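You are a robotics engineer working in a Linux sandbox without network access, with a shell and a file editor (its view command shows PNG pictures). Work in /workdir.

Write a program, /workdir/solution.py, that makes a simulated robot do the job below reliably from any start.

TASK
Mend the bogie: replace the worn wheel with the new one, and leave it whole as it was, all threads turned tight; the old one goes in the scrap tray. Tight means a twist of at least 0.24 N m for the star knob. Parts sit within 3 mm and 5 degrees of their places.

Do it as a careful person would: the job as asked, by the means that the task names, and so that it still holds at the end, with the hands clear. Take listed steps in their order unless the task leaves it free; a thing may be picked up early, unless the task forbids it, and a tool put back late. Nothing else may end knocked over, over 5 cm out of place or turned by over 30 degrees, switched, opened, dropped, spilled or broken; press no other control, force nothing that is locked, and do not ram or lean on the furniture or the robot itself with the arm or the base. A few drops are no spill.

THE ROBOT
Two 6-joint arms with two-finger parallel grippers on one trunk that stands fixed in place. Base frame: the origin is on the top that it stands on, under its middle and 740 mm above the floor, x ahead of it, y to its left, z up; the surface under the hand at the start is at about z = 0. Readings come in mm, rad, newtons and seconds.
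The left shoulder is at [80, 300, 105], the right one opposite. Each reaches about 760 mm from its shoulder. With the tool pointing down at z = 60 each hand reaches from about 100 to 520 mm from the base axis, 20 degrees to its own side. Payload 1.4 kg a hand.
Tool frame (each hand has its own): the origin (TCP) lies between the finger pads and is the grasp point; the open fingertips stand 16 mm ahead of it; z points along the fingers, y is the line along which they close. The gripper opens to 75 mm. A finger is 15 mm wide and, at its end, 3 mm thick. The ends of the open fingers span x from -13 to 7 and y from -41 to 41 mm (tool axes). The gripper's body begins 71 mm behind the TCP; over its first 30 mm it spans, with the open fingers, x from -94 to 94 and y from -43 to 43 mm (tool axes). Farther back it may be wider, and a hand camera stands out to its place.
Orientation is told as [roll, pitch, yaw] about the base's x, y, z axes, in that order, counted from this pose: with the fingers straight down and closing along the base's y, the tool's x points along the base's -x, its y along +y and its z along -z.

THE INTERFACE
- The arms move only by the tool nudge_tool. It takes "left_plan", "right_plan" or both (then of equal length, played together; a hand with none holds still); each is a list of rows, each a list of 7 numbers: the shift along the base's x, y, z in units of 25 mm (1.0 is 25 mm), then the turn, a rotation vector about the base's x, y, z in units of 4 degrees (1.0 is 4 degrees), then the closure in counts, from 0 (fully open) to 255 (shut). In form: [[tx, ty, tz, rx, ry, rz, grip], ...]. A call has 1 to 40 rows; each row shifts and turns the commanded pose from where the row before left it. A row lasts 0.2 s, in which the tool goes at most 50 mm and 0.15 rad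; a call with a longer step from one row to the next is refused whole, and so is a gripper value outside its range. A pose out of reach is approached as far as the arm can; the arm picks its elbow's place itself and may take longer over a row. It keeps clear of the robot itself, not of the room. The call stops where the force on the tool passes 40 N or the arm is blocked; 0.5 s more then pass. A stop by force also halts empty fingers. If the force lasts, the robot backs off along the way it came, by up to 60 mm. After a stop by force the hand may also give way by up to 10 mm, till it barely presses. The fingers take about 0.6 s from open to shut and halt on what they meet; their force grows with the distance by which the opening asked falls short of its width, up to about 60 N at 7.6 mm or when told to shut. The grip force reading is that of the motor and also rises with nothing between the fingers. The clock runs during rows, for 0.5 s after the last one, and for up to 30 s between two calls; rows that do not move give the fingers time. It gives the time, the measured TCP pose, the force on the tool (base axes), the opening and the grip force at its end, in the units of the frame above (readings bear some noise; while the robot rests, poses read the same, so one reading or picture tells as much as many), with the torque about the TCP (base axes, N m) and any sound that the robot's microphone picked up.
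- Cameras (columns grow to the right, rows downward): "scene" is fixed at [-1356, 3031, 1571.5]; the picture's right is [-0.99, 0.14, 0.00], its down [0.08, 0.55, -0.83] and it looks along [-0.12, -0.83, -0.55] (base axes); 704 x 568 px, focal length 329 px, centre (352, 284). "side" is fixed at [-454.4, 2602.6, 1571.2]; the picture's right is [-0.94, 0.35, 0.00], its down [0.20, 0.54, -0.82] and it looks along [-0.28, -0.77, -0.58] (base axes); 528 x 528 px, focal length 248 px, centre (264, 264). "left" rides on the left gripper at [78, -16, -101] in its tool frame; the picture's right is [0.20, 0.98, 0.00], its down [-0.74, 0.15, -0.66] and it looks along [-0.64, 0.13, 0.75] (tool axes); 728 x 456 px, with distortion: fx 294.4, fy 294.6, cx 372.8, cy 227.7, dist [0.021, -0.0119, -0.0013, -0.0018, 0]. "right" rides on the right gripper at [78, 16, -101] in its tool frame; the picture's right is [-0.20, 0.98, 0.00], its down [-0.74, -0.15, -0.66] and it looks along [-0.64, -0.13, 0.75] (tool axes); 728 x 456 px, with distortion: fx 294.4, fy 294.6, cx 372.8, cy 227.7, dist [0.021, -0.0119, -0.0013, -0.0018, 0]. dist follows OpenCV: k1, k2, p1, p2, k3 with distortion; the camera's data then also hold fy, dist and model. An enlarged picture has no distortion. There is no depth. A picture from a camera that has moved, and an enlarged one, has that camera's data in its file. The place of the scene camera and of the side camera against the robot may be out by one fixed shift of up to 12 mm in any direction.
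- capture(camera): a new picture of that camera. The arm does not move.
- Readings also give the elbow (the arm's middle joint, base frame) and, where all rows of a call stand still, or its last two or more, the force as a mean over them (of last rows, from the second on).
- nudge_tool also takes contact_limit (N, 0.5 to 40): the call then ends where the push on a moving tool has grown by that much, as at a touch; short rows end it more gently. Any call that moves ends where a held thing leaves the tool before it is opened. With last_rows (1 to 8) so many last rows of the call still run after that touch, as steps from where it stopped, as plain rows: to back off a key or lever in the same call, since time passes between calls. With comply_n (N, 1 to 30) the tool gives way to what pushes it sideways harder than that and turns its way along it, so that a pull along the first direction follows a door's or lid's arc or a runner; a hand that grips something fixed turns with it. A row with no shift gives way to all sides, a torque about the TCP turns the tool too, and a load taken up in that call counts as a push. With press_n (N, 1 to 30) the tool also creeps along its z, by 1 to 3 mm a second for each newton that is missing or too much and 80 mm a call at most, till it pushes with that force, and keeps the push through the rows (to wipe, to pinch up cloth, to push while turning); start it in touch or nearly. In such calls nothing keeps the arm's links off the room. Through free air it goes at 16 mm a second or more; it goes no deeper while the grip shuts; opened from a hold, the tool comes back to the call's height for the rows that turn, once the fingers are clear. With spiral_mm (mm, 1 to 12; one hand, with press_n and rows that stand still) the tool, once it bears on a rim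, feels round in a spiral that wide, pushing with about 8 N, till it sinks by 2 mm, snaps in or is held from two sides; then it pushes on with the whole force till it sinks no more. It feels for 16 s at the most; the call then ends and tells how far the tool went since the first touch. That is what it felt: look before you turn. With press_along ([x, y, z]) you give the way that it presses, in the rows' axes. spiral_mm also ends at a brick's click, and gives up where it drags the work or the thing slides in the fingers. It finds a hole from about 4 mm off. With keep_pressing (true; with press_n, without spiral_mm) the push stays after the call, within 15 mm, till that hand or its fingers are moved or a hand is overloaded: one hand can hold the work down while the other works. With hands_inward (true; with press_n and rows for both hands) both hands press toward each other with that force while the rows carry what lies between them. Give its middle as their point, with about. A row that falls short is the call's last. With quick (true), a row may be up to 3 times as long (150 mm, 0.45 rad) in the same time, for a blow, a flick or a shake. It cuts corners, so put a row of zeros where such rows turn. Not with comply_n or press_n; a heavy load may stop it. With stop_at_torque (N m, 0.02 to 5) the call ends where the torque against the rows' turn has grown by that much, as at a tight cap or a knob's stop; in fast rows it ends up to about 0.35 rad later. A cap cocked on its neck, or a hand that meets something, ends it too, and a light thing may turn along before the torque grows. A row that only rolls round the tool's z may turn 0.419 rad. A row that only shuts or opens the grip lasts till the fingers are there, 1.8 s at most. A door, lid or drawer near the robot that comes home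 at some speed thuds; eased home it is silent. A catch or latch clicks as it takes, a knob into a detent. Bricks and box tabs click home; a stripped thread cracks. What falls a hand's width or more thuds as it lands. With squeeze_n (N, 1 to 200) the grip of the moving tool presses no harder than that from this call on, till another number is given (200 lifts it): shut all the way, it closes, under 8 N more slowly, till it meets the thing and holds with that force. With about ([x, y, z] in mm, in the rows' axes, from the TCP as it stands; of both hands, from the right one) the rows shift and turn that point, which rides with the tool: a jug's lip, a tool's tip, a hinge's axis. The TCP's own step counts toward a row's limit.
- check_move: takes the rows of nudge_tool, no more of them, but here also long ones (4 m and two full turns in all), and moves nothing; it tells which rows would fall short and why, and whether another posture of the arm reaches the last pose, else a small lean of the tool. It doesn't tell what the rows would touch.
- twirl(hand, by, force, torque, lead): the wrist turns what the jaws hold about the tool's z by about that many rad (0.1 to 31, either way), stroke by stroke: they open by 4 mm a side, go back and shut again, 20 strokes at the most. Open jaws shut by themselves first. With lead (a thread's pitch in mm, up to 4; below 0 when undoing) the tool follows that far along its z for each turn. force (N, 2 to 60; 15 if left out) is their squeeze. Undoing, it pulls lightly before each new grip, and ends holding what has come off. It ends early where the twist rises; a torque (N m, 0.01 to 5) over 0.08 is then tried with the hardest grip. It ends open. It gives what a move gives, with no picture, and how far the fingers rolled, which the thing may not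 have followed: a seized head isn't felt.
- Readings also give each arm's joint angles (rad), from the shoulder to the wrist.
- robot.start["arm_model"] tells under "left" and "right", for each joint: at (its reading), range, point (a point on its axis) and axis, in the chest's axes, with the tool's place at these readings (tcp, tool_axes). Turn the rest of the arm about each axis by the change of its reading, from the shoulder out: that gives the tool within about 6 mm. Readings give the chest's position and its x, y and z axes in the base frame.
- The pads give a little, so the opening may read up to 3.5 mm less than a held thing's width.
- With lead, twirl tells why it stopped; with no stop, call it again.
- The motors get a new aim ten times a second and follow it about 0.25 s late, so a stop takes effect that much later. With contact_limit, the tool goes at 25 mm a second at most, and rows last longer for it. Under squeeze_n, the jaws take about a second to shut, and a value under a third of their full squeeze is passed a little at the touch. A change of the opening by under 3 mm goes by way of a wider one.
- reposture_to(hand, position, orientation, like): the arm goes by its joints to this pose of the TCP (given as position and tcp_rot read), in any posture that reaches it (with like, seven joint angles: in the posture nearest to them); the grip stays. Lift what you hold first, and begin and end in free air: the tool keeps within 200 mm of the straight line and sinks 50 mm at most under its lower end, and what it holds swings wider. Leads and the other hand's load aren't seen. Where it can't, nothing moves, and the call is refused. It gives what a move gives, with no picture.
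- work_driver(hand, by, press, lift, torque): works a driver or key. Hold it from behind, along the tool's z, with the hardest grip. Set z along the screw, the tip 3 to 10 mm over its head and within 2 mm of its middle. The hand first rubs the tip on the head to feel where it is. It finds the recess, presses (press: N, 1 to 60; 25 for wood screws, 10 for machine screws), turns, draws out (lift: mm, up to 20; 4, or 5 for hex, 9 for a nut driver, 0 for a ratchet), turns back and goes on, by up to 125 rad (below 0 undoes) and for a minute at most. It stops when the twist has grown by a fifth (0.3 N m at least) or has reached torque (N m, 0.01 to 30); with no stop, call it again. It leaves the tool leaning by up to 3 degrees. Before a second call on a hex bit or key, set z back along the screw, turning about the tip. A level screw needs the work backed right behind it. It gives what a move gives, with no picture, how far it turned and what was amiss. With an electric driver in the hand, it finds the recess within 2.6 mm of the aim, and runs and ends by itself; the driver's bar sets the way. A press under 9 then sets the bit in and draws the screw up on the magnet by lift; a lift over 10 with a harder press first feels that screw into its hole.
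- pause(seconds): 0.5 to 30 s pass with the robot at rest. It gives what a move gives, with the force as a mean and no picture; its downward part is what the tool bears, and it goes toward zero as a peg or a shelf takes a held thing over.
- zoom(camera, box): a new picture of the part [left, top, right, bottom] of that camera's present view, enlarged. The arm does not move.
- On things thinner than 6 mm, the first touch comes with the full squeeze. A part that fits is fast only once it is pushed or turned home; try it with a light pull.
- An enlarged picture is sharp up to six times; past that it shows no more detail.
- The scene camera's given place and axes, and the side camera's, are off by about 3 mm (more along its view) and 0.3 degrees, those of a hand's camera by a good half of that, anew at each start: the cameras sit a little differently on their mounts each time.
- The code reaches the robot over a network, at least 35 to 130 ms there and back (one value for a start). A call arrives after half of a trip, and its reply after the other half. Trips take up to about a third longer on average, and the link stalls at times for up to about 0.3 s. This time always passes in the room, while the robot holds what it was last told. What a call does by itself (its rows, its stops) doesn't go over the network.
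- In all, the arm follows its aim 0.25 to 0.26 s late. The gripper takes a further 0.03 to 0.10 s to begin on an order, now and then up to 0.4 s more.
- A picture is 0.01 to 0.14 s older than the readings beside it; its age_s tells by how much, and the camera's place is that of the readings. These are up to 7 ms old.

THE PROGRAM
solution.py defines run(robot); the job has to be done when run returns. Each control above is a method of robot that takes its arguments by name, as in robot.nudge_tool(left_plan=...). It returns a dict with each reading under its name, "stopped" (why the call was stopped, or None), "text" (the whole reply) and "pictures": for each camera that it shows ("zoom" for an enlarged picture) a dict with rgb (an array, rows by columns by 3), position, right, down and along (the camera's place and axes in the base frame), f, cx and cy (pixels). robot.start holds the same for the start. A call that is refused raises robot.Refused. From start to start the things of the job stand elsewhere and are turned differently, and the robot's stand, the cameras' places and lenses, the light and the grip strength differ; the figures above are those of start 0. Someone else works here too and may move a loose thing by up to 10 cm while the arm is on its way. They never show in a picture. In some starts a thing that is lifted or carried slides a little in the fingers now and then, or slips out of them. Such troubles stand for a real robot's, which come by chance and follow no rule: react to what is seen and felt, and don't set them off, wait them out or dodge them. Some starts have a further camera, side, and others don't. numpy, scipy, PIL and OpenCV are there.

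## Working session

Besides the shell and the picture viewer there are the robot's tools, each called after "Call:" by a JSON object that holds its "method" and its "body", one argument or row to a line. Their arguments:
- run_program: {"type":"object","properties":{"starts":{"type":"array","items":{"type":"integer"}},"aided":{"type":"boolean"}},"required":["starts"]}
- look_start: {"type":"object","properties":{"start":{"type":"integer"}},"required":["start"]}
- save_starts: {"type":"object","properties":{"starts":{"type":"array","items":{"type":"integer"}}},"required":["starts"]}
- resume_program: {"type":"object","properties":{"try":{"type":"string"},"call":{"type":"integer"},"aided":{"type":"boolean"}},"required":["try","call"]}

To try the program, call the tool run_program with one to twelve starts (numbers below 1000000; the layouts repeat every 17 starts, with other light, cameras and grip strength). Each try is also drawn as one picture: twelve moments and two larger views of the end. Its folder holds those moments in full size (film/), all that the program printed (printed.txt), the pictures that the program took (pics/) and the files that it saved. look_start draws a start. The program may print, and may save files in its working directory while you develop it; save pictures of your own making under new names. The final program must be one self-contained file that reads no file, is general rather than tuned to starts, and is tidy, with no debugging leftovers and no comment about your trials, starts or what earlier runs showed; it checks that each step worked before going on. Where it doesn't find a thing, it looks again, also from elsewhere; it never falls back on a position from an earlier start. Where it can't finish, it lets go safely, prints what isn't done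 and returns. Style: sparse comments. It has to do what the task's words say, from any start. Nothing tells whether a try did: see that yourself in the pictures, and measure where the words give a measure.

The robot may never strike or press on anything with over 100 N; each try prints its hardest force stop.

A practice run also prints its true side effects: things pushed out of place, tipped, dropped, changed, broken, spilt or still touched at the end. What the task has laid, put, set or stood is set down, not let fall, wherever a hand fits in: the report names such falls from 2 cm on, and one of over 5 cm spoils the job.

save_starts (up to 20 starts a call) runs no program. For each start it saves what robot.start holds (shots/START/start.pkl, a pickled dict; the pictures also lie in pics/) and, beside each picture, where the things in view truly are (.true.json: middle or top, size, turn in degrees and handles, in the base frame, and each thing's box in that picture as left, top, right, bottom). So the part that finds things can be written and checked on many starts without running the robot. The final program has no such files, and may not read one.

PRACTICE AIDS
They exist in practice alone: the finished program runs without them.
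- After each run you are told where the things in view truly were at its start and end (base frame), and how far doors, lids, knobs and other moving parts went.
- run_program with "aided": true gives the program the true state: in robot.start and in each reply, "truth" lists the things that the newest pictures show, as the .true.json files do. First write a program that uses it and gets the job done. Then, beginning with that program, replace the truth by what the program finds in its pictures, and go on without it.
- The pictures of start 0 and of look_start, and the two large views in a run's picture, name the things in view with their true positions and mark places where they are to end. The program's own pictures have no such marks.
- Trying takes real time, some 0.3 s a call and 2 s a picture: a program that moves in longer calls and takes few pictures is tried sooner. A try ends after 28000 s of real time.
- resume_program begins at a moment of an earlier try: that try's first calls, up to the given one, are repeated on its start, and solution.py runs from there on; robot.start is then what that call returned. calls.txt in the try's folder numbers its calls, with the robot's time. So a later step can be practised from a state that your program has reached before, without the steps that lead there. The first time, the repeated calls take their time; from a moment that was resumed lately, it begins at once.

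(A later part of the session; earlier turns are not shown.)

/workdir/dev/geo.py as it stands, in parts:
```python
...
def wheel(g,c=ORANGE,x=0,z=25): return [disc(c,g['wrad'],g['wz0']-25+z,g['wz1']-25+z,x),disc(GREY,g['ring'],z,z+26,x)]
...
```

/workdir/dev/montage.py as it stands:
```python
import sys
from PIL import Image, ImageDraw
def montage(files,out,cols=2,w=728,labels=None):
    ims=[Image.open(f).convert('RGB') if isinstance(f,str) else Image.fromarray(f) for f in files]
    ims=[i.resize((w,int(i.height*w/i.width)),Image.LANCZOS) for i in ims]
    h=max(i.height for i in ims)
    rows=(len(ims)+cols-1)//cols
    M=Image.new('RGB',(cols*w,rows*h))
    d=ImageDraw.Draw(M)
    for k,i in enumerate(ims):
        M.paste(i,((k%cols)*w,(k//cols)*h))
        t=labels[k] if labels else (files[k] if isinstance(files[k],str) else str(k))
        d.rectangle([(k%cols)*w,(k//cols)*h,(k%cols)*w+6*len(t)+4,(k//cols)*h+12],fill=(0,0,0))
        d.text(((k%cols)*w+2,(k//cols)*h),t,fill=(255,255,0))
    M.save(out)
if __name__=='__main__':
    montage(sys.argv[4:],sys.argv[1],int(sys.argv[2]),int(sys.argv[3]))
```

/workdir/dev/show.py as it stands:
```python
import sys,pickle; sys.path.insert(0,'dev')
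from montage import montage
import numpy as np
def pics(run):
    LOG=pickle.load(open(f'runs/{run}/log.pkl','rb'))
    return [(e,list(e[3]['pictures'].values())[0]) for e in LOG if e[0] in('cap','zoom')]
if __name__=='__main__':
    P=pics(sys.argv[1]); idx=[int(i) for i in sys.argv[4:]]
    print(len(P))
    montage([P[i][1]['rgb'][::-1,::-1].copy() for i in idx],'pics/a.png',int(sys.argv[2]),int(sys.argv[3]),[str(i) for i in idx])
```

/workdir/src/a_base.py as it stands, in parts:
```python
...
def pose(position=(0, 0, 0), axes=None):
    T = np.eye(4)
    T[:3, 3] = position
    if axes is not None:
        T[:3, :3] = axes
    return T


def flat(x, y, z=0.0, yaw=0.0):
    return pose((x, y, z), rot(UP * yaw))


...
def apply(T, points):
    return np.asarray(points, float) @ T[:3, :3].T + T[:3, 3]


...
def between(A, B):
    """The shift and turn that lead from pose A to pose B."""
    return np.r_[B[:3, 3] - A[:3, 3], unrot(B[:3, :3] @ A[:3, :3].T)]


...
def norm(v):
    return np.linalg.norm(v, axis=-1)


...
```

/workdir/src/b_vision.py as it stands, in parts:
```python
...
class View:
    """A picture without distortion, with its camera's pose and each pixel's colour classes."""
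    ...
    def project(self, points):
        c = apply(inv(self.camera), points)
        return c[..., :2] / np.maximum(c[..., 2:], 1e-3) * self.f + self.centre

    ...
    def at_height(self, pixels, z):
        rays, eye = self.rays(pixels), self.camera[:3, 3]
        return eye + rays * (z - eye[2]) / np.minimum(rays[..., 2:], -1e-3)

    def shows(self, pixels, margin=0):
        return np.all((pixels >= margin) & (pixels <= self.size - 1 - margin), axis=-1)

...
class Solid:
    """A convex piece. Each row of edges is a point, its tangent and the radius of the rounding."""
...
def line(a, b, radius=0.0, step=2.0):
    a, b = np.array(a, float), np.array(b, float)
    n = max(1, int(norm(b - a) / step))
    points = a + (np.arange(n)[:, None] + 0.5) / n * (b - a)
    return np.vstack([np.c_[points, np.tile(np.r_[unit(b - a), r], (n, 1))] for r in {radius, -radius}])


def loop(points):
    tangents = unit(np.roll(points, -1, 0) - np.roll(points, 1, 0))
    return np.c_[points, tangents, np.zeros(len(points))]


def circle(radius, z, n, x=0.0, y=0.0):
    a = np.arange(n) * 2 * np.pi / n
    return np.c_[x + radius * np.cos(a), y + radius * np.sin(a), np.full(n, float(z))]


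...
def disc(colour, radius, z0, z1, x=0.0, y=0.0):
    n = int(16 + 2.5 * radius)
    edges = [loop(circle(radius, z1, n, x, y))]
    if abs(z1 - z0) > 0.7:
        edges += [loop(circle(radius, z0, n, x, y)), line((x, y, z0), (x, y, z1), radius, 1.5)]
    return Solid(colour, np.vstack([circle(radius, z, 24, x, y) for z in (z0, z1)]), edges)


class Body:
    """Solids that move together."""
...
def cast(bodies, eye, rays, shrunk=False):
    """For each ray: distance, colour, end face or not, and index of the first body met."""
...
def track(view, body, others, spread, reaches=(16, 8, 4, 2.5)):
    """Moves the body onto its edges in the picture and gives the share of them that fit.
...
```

View /workdir/pics/a.png

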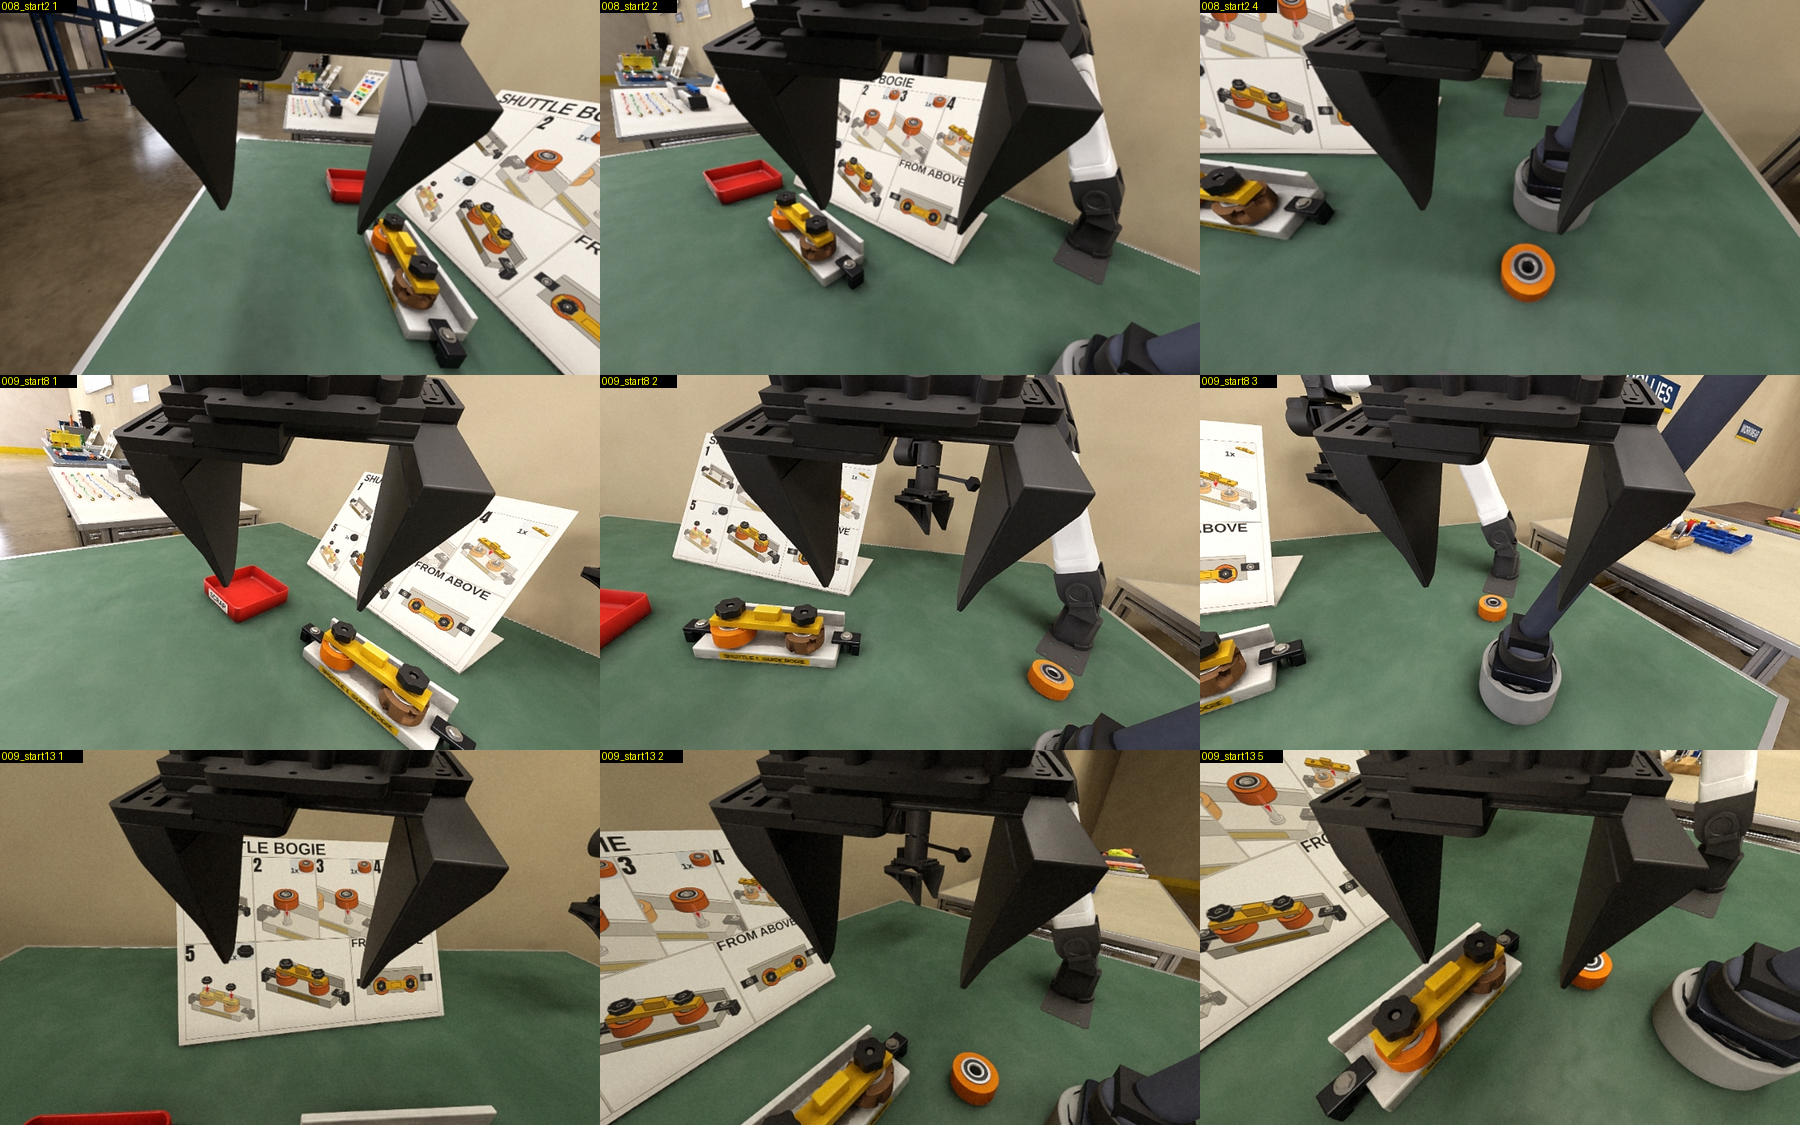

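```bash
cd /workdir; cat > src/c_shapes.py <<'E'
# ---------------------------------------------------------------- the things of the job
# Each has its origin under its middle. The bogie's x runs through the studs, its y toward the back wall.

STUD_X, STUD_TOP = 48.0, 76.5
WHEEL_SEAT, GUARD_SEAT, KNOB_SEAT = 25.0, 52.0, 62.0


def frame_shape():
    solids = [box(GREY, (-95.7, 95.7), (-22, 50), (0, 18), 1.5), box(GREY, (-96, 96), (44, 50), (10, 45.8), 1.5),
              box(YELLOW, (-60, 60), (-22.2, -21), (2.5, 15))]
    for s in (-1, 1):
        solids += [box(BLACK, sorted((s * 83.5, s * 125.2)), (4.6, 25.9), (18, 26.4), 1.5),
                   box(BLACK, sorted((s * 115, s * 125.2)), (4.6, 25.9), (0, 20), 1.5),
                   disc(GREY, 8.8, 26.8, 27.4, s * 104.4, 15.2),
                   disc(GREY, 6, 18, GUARD_SEAT, s * STUD_X), disc(GREY, 3.8, 50, STUD_TOP, s * STUD_X)]
    return solids


def wheel_shape(colour):
    return [disc(colour, 26, 2.3, 23.7), disc(GREY, 16.8, 0, 26), disc(BLACK, 13.5, 25.4, 26.05),
            disc(GREY, 9, 25.5, 26.1)]


def guard_shape():
    return [box(YELLOW, (-70, 70), (-13, 13), (0, 10)), box(YELLOW, (-15.9, 15.9), (-6.9, 6.9), (6, 26), 1.5)]


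def knob_shape():
    radius = 15.58 - 1.25 * np.cos(np.arange(72) * np.pi / 6)
    low, high = circle(radius, 5.6, 72), circle(radius, 17, 72)
    return [Solid(BLACK, np.vstack([low, high]), [loop(low), loop(high)], 1.0)]


def tray_shape():
    return [box(RED, (-65, 65), (-65, 65), (0, 35), 1.5)]


def hand_shape(width):
    """The fingers at this opening, and the gripper's body, in the tool frame."""
    sections = [(15.7, 5.8, -6.1, 2.8), (-12.0, 6.35, -27.7, 7.4), (-50.0, 6.8, -60.0, 22.8), (-75.0, 8.0, -90.0, 36.0)]
    solids = [Solid(BLACK, box(BLACK, (-94, 12), (-70, 70), (-150, -58)).corners, [np.zeros((0, 7))])]
    for s in (-1, 1):
        rings = [np.array([(front, 0, z), (front, s * thick, z), (back, s * 2.8, z), (back, 0, z)])
                 + (0, s * width / 2, 0) for z, front, back, thick in sections]
        for a, b, sides in zip(rings, rings[1:], ((0, 1, 3), (0, 1), ())):
            edges = [np.zeros((0, 7))] + [line(a[i], b[i], 0, 1.0) for i in sides]
            if a is rings[0]:
                edges += [line(a[i], a[i - 1], 0, 0.5) for i in (0, 1)]
            solids.append(Solid(BLACK, np.vstack([a, b]), edges))
    return solids


def likeness(view, body, others):
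    """The share of the body that is in sight, how much of that has its colours, and how much mat surrounds it."""
    corners = view.project(body.corners())
    low, high = corners.min(0), corners.max(0)
    if np.any(high - low > 5 * view.size):
        return 0.0, 0.0, 0.0
    ticks = np.linspace(-0.1, 1.1, 36)
    pixels = low + (high - low) * np.dstack(np.meshgrid(ticks, ticks)).reshape(-1, 2)
    eye, rays = view.camera[:3, 3], view.rays(pixels)
    whole = cast([body], eye, rays)[3] == 0
    _, colour, _, owner = cast([body] + list(others), eye, rays)
    chance = view.chance(pixels, colour)
    own, around = view.shows(pixels) & (owner == 0), view.shows(pixels) & (owner < 0)
    if not own.any():
        return 0.0, 0.0, 0.0
    return own.sum() / whole.sum(), chance[own].mean(), chance[around].mean() if around.any() else 1.0


def patches(view, colour, hidden_by=()):
    """The pixels of each patch of a colour that no known body accounts for, largest first."""
    mask = (view.classes[..., colour] > 0.5).astype(np.uint8)
    for body in hidden_by:
        for solid in body.solids:
            corners = apply(body.pose, solid.corners)
            if apply(inv(view.camera), corners)[:, 2].min() > 1:
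                hull = cv2.convexHull(np.clip(view.project(corners), -2e4, 2e4).astype(np.int32))
                cv2.fillConvexPoly(mask, hull, 0)
                cv2.polylines(mask, [hull], True, 0, 5)
    mask = cv2.morphologyEx(mask, cv2.MORPH_OPEN, np.ones((3, 3), np.uint8))
    count, labels, stats, _ = cv2.connectedComponentsWithStats(mask)
    order = sorted(range(1, count), key=lambda i: -stats[i, cv2.CC_STAT_AREA])
    return [np.argwhere(labels == i)[:, ::-1] for i in order[:14] if stats[i, cv2.CC_STAT_AREA] > 40]


def footprints(view, colour, height, lengths, hidden_by):
    """Middle and direction of each patch that, taken to lie at this height, has a length in the given range."""
    for pixels in patches(view, colour, hidden_by):
        points = view.at_height(pixels, height)[:, :2].astype(np.float32)
        middle, sides, angle = cv2.minAreaRect(points)
        if lengths[0] < max(sides) < lengths[1] and norm(middle - view.camera[:2, 3]) < 850:
            yield middle, np.radians(angle) + (np.pi / 2 if sides[1] > sides[0] else 0)


def best_fit(view, guesses, others, spread, reaches):
    """The guess that fits the picture best once it is tracked, and its score."""
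    best, best_score = None, 0.0
    for body in guesses:
        if likeness(view, body, others)[2] < 0.25:
            continue
        share = track(view, body, others, spread, reaches)
        seen, colours, mat = likeness(view, body, others)
        score = share * colours * min(1.0, seen / 0.8) * min(1.0, mat / 0.5)
        if score > best_score:
            best, best_score = body, score
    return best, best_score


def placed(solids, T):
    """The same solids, moved."""
    return [Solid(s.colour, apply(T, s.corners),
                  [np.c_[apply(T, s.edges[:, :3]), s.edges[:, 3:6] @ T[:3, :3].T, s.edges[:, 6]]], s.slack)
            for s in solids]


def bogie_shape(worn_side):
    solids = frame_shape() + placed(guard_shape(), flat(0, 0, GUARD_SEAT))
    for s in (-1, 1):
        solids += placed(wheel_shape(BROWN if s == worn_side else ORANGE)[:2], flat(s * STUD_X, 0, WHEEL_SEAT))
        solids += placed(knob_shape(), flat(s * STUD_X, 0, KNOB_SEAT))
    return solids


def find_bogie(view, hand):
    """The whole bogie in a picture: its body, its score and the side of the worn wheel."""
    shape, spread = bogie_shape(0), (40, 40, 30, 0.07, 0.07, 0.3)
    guesses = [Body(shape, flat(*middle, 0, yaw + flip))
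               for middle, yaw in footprints(view, YELLOW, 62, (60, 230), [hand]) for flip in (0, np.pi)]
    body, _ = best_fit(view, guesses, [hand], spread, (30, 20, 12, 6))
    if body is None:
        return None, 0.0, 0
    side = max((-1, 1), key=lambda s: likeness(view, Body(bogie_shape(s), body.pose), [hand])[1])
    return *best_fit(view, [Body(bogie_shape(side), body.pose)], [hand], spread, (12, 6, 4, 2.5)), side


E
cat > dev/common.py <<'E'
import sys,pickle,glob,time,json,os; sys.path.insert(0,'/workdir/dev')
for _f in sorted(glob.glob('/workdir/src/*.py')): exec(compile(open(_f).read(),_f,'exec'))
from show import pics
from montage import montage
np.set_printoptions(precision=2,suppress=True,linewidth=170)
def draw(v,bodies,s=1.0):
    im=cv2.resize(v.rgb.clip(0,255).astype('u1'),None,fx=s,fy=s,interpolation=cv2.INTER_CUBIC)
    for b in bodies:
        if not hasattr(b,'debug'): continue
        local,found,normals,w,miss=b.debug[:5]
        for p,m,ww in zip(v.project(apply(b.pose,local)),miss,w):
            q=tuple(int(x) for x in np.clip(((p+.5)*s-.5)*16,-1e6,1e6))
            cv2.circle(im,q,14,(0,0,255) if ww<.1 else (0,255,255) if abs(m)<1.2 else (255,0,255),-1,cv2.LINE_AA,4)
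    return im[::-1,::-1].copy()
def toolp(r,h): return pose(r[h+'_position'],Rotation.from_euler('xyz',r[h+'_tcp_rot']).as_matrix()@FINGERS_DOWN)
DEG=np.array([1,1,1,57.3,57.3,57.3])
E
cat > dev/t8.py <<'E'
from common import *
C={k:[] for k in range(7)}; KEEP=[]
for s in range(int(sys.argv[1]),int(sys.argv[2])):
    P=pics(f'00{8+s//8}_start{s}'); o=[]
    for i,(e,p) in enumerate(P):
        v=View(p); hand=Body(hand_shape(75),toolp(e[2],'left'))
        b,sc,side=find_bogie(v,hand)
        tr=[t for q in P for t in q[0][3]['truth'] if t['name']=='wheel guard'][0]
        B=flat(*tr['centre'][:2],0,np.radians(tr['yaw']))
        if b is None: o.append('-'); continue
        d=between(hand.pose,B@inv(b.pose)@hand.pose)
        o.append(f'{sc:.2f}/{side}/{norm(d[:3]):.0f}/{norm(d[3:])*57.3:.1f}')
        if sc>.5 and norm(d[:3])<20: KEEP.append((s,i,B@inv(b.pose)@v.camera,B))
    print(s,'  '.join(o),flush=True)
pickle.dump(KEEP,open(f'dev/keep{sys.argv[1]}.pkl','wb'))
E
export OMP_NUM_THREADS=1 OPENBLAS_NUM_THREADS=1; time (python3 dev/t8.py 0 8 > /tmp/o1 2>&1 & python3 dev/t8.py 8 16 >/tmp/o2 2>&1; wait); cat /tmp/o1 /tmp/o2
```

```text
0 -  0.40/-1/5/3.9  0.41/1/11/3.6  -  0.03/1/21/6.5  0.55/1/11/3.6  0.57/1/4/3.8  -
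1 -  0.64/1/4/2.9  0.22/1/6/3.2  -  -  0.59/1/7/3.4  0.58/1/4/3.2  0.34/1/2/3.2
2 -  0.48/1/4/1.4  0.50/1/2/1.5  -  0.04/-1/55/2.7  -  -  -
3 -  0.57/1/3/4.6  0.59/1/8/4.5  -  0.21/1/14/3.7  0.10/-1/329/161.7  0.44/1/2/5.0  -
4 0.06/1/550/138.8  0.70/1/5/1.0  0.63/1/5/0.8  0.10/1/7/0.6  0.33/1/8/0.7  0.13/1/354/179.5  0.58/1/3/1.1  0.04/1/685/87.0
5 -  0.65/1/1/3.1  0.63/1/6/3.5  0.15/1/10/4.1  0.49/1/9/4.2  0.60/1/5/3.7  0.53/1/2/3.3  -
6 0.06/1/603/175.9  0.61/1/3/2.9  0.57/1/7/2.9  0.16/1/7/3.3  0.37/1/10/2.1  -  0.16/1/63/7.7  -
7 -  0.65/1/2/3.3  0.62/1/2/3.3  0.03/1/25/5.5  0.41/1/6/3.0  -  0.54/1/3/3.2  -
8 -  0.63/1/10/2.8  0.59/1/15/3.2  -  -  0.40/1/15/3.1  -  -
9 -  0.49/1/4/2.2  0.40/1/8/1.7  -  0.04/1/39/2.4  0.55/1/8/2.1  0.09/1/29/2.1  -
10 -  0.66/1/6/2.0  0.65/1/5/2.2  0.10/1/6/2.4  0.39/1/4/2.0  0.14/1/57/7.4  0.53/1/6/2.0  -
11 0.05/-1/365/136.6  0.64/1/8/5.2  0.49/1/10/5.1  -  -  0.56/1/10/4.8  0.54/1/7/4.9  0.42/1/7/4.8
12 0.04/1/482/41.6  0.58/1/10/3.8  0.56/1/14/3.7  -  0.21/1/22/4.1  0.09/1/580/167.8  0.50/1/6/3.7  0.18/-1/559/177.8
13 -  -  0.25/1/13/4.4  -  0.28/1/22/3.8  0.57/1/14/4.5  0.66/1/4/4.5  -
14 -  0.56/1/11/4.5  0.22/1/20/4.3  -  -  0.44/1/19/4.5  0.42/1/6/4.6  0.29/1/12/4.1
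15 0.10/-1/525/172.7  0.64/1/11/4.4  0.42/1/20/4.3  -  -  0.54/1/21/4.3  0.58/1/6/4.6  0.12/1/533/142.0
real	0m56.995s
user	1m51.313s
sys	0m0.607s
```

```bash
cd /workdir && ls -la . src dev runs
```

```text
.:
total 40
drwxr-xr-x  8 agent agent 4096 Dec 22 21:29 .
drwxr-xr-x 22 root  root  4096 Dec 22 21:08 ..
drwxr-xr-x  2 agent agent 4096 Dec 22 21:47 dev
drwxr-xr-x  2 agent agent 4096 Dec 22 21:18 pics
drwxr-xr-x 23 agent agent 4096 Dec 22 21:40 runs
drwxr-xr-x 22 agent agent 4096 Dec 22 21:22 shots
-rw-r--r--  1 agent agent 3605 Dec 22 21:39 solution.py
drwxr-xr-x  2 agent agent 4096 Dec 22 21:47 src
drwxr-xr-x  3 agent agent 4096 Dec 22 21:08 start0

dev:
total 120
drwxr-xr-x 2 agent agent 4096 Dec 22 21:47 .
drwxr-xr-x 8 agent agent 4096 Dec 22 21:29 ..
-rw-r--r-- 1 agent agent  943 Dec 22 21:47 common.py
-rw-r--r-- 1 agent agent 2046 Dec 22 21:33 fitfing.py
-rw-r--r-- 1 agent agent 3114 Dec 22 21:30 fitgeo.py
-rw-r--r-- 1 agent agent  445 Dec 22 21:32 fitgeo2.py
-rw-r--r-- 1 agent agent 5156 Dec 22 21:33 g.pkl
-rw-r--r-- 1 agent agent 2598 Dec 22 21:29 geo.py
-rw-r--r-- 1 agent agent 6662 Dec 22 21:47 keep0.pkl
-rw-r--r-- 1 agent agent 5681 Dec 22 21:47 keep8.pkl
-rw-r--r-- 1 agent agent 1646 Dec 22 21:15 kin.py
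-rw-r--r-- 1 agent agent  828 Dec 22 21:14 montage.py
-rw-r--r-- 1 agent agent  483 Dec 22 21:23 show.py
-rw-r--r-- 1 agent agent  653 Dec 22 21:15 t1.py
-rw-r--r-- 1 agent agent  463 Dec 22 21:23 t2.py
-rw-r--r-- 1 agent agent  873 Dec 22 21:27 t3.py
-rw-r--r-- 1 agent agent  302 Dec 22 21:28 t4.py
-rw-r--r-- 1 agent agent 1894 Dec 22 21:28 t5.py
-rw-r--r-- 1 agent agent  933 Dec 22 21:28 t6.py
-rw-r--r-- 1 agent agent  651 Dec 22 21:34 t7.py
-rw-r--r-- 1 agent agent  777 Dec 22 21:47 t8.py
-rw-r--r-- 1 agent agent 1881 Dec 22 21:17 x1.py
-rw-r--r-- 1 agent agent  933 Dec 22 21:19 x2.py
-rw-r--r-- 1 agent agent  887 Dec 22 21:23 x3.py
-rw-r--r-- 1 agent agent 1707 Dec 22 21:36 x4.py
-rw-r--r-- 1 agent agent  670 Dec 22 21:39 x5.py
-rw-r--r-- 1 agent agent 1289 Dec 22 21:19 xlib.py

runs:
total 92
drwxr-xr-x 23 agent agent 4096 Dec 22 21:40 .
drwxr-xr-x  8 agent agent 4096 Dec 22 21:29 ..
drwxr-xr-x  4 agent agent 4096 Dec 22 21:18 002_start0
drwxr-xr-x  4 agent agent 4096 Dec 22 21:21 003_start0
drwxr-xr-x  4 agent agent 4096 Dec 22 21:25 005_start0
drwxr-xr-x  4 agent agent 4096 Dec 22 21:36 006_start0
drwxr-xr-x  4 agent agent 4096 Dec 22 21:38 007_start0
drwxr-xr-x  4 agent agent 4096 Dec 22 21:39 008_start0
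drwxr-xr-x  4 agent agent 4096 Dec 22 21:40 008_start1
drwxr-xr-x  4 agent agent 4096 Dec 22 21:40 008_start2
drwxr-xr-x  4 agent agent 4096 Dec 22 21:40 008_start3
drwxr-xr-x  4 agent agent 4096 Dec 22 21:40 008_start4
drwxr-xr-x  4 agent agent 4096 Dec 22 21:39 008_start5
drwxr-xr-x  4 agent agent 4096 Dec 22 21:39 008_start6
drwxr-xr-x  4 agent agent 4096 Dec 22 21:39 008_start7
drwxr-xr-x  4 agent agent 4096 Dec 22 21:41 009_start10
drwxr-xr-x  4 agent agent 4096 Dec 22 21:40 009_start11
drwxr-xr-x  4 agent agent 4096 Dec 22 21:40 009_start12
drwxr-xr-x  4 agent agent 4096 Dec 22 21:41 009_start13
drwxr-xr-x  4 agent agent 4096 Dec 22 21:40 009_start14
drwxr-xr-x  4 agent agent 4096 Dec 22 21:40 009_start15
drwxr-xr-x  4 agent agent 4096 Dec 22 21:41 009_start8
drwxr-xr-x  4 agent agent 4096 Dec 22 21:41 009_start9

src:
total 32
drwxr-xr-x 2 agent agent  4096 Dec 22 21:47 .
drwxr-xr-x 8 agent agent  4096 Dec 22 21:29 ..
-rw-r--r-- 1 agent agent  1405 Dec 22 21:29 a_base.py
-rw-r--r-- 1 agent agent 11407 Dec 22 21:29 b_vision.py
-rw-r--r-- 1 agent agent  6484 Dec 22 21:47 c_shapes.py
```

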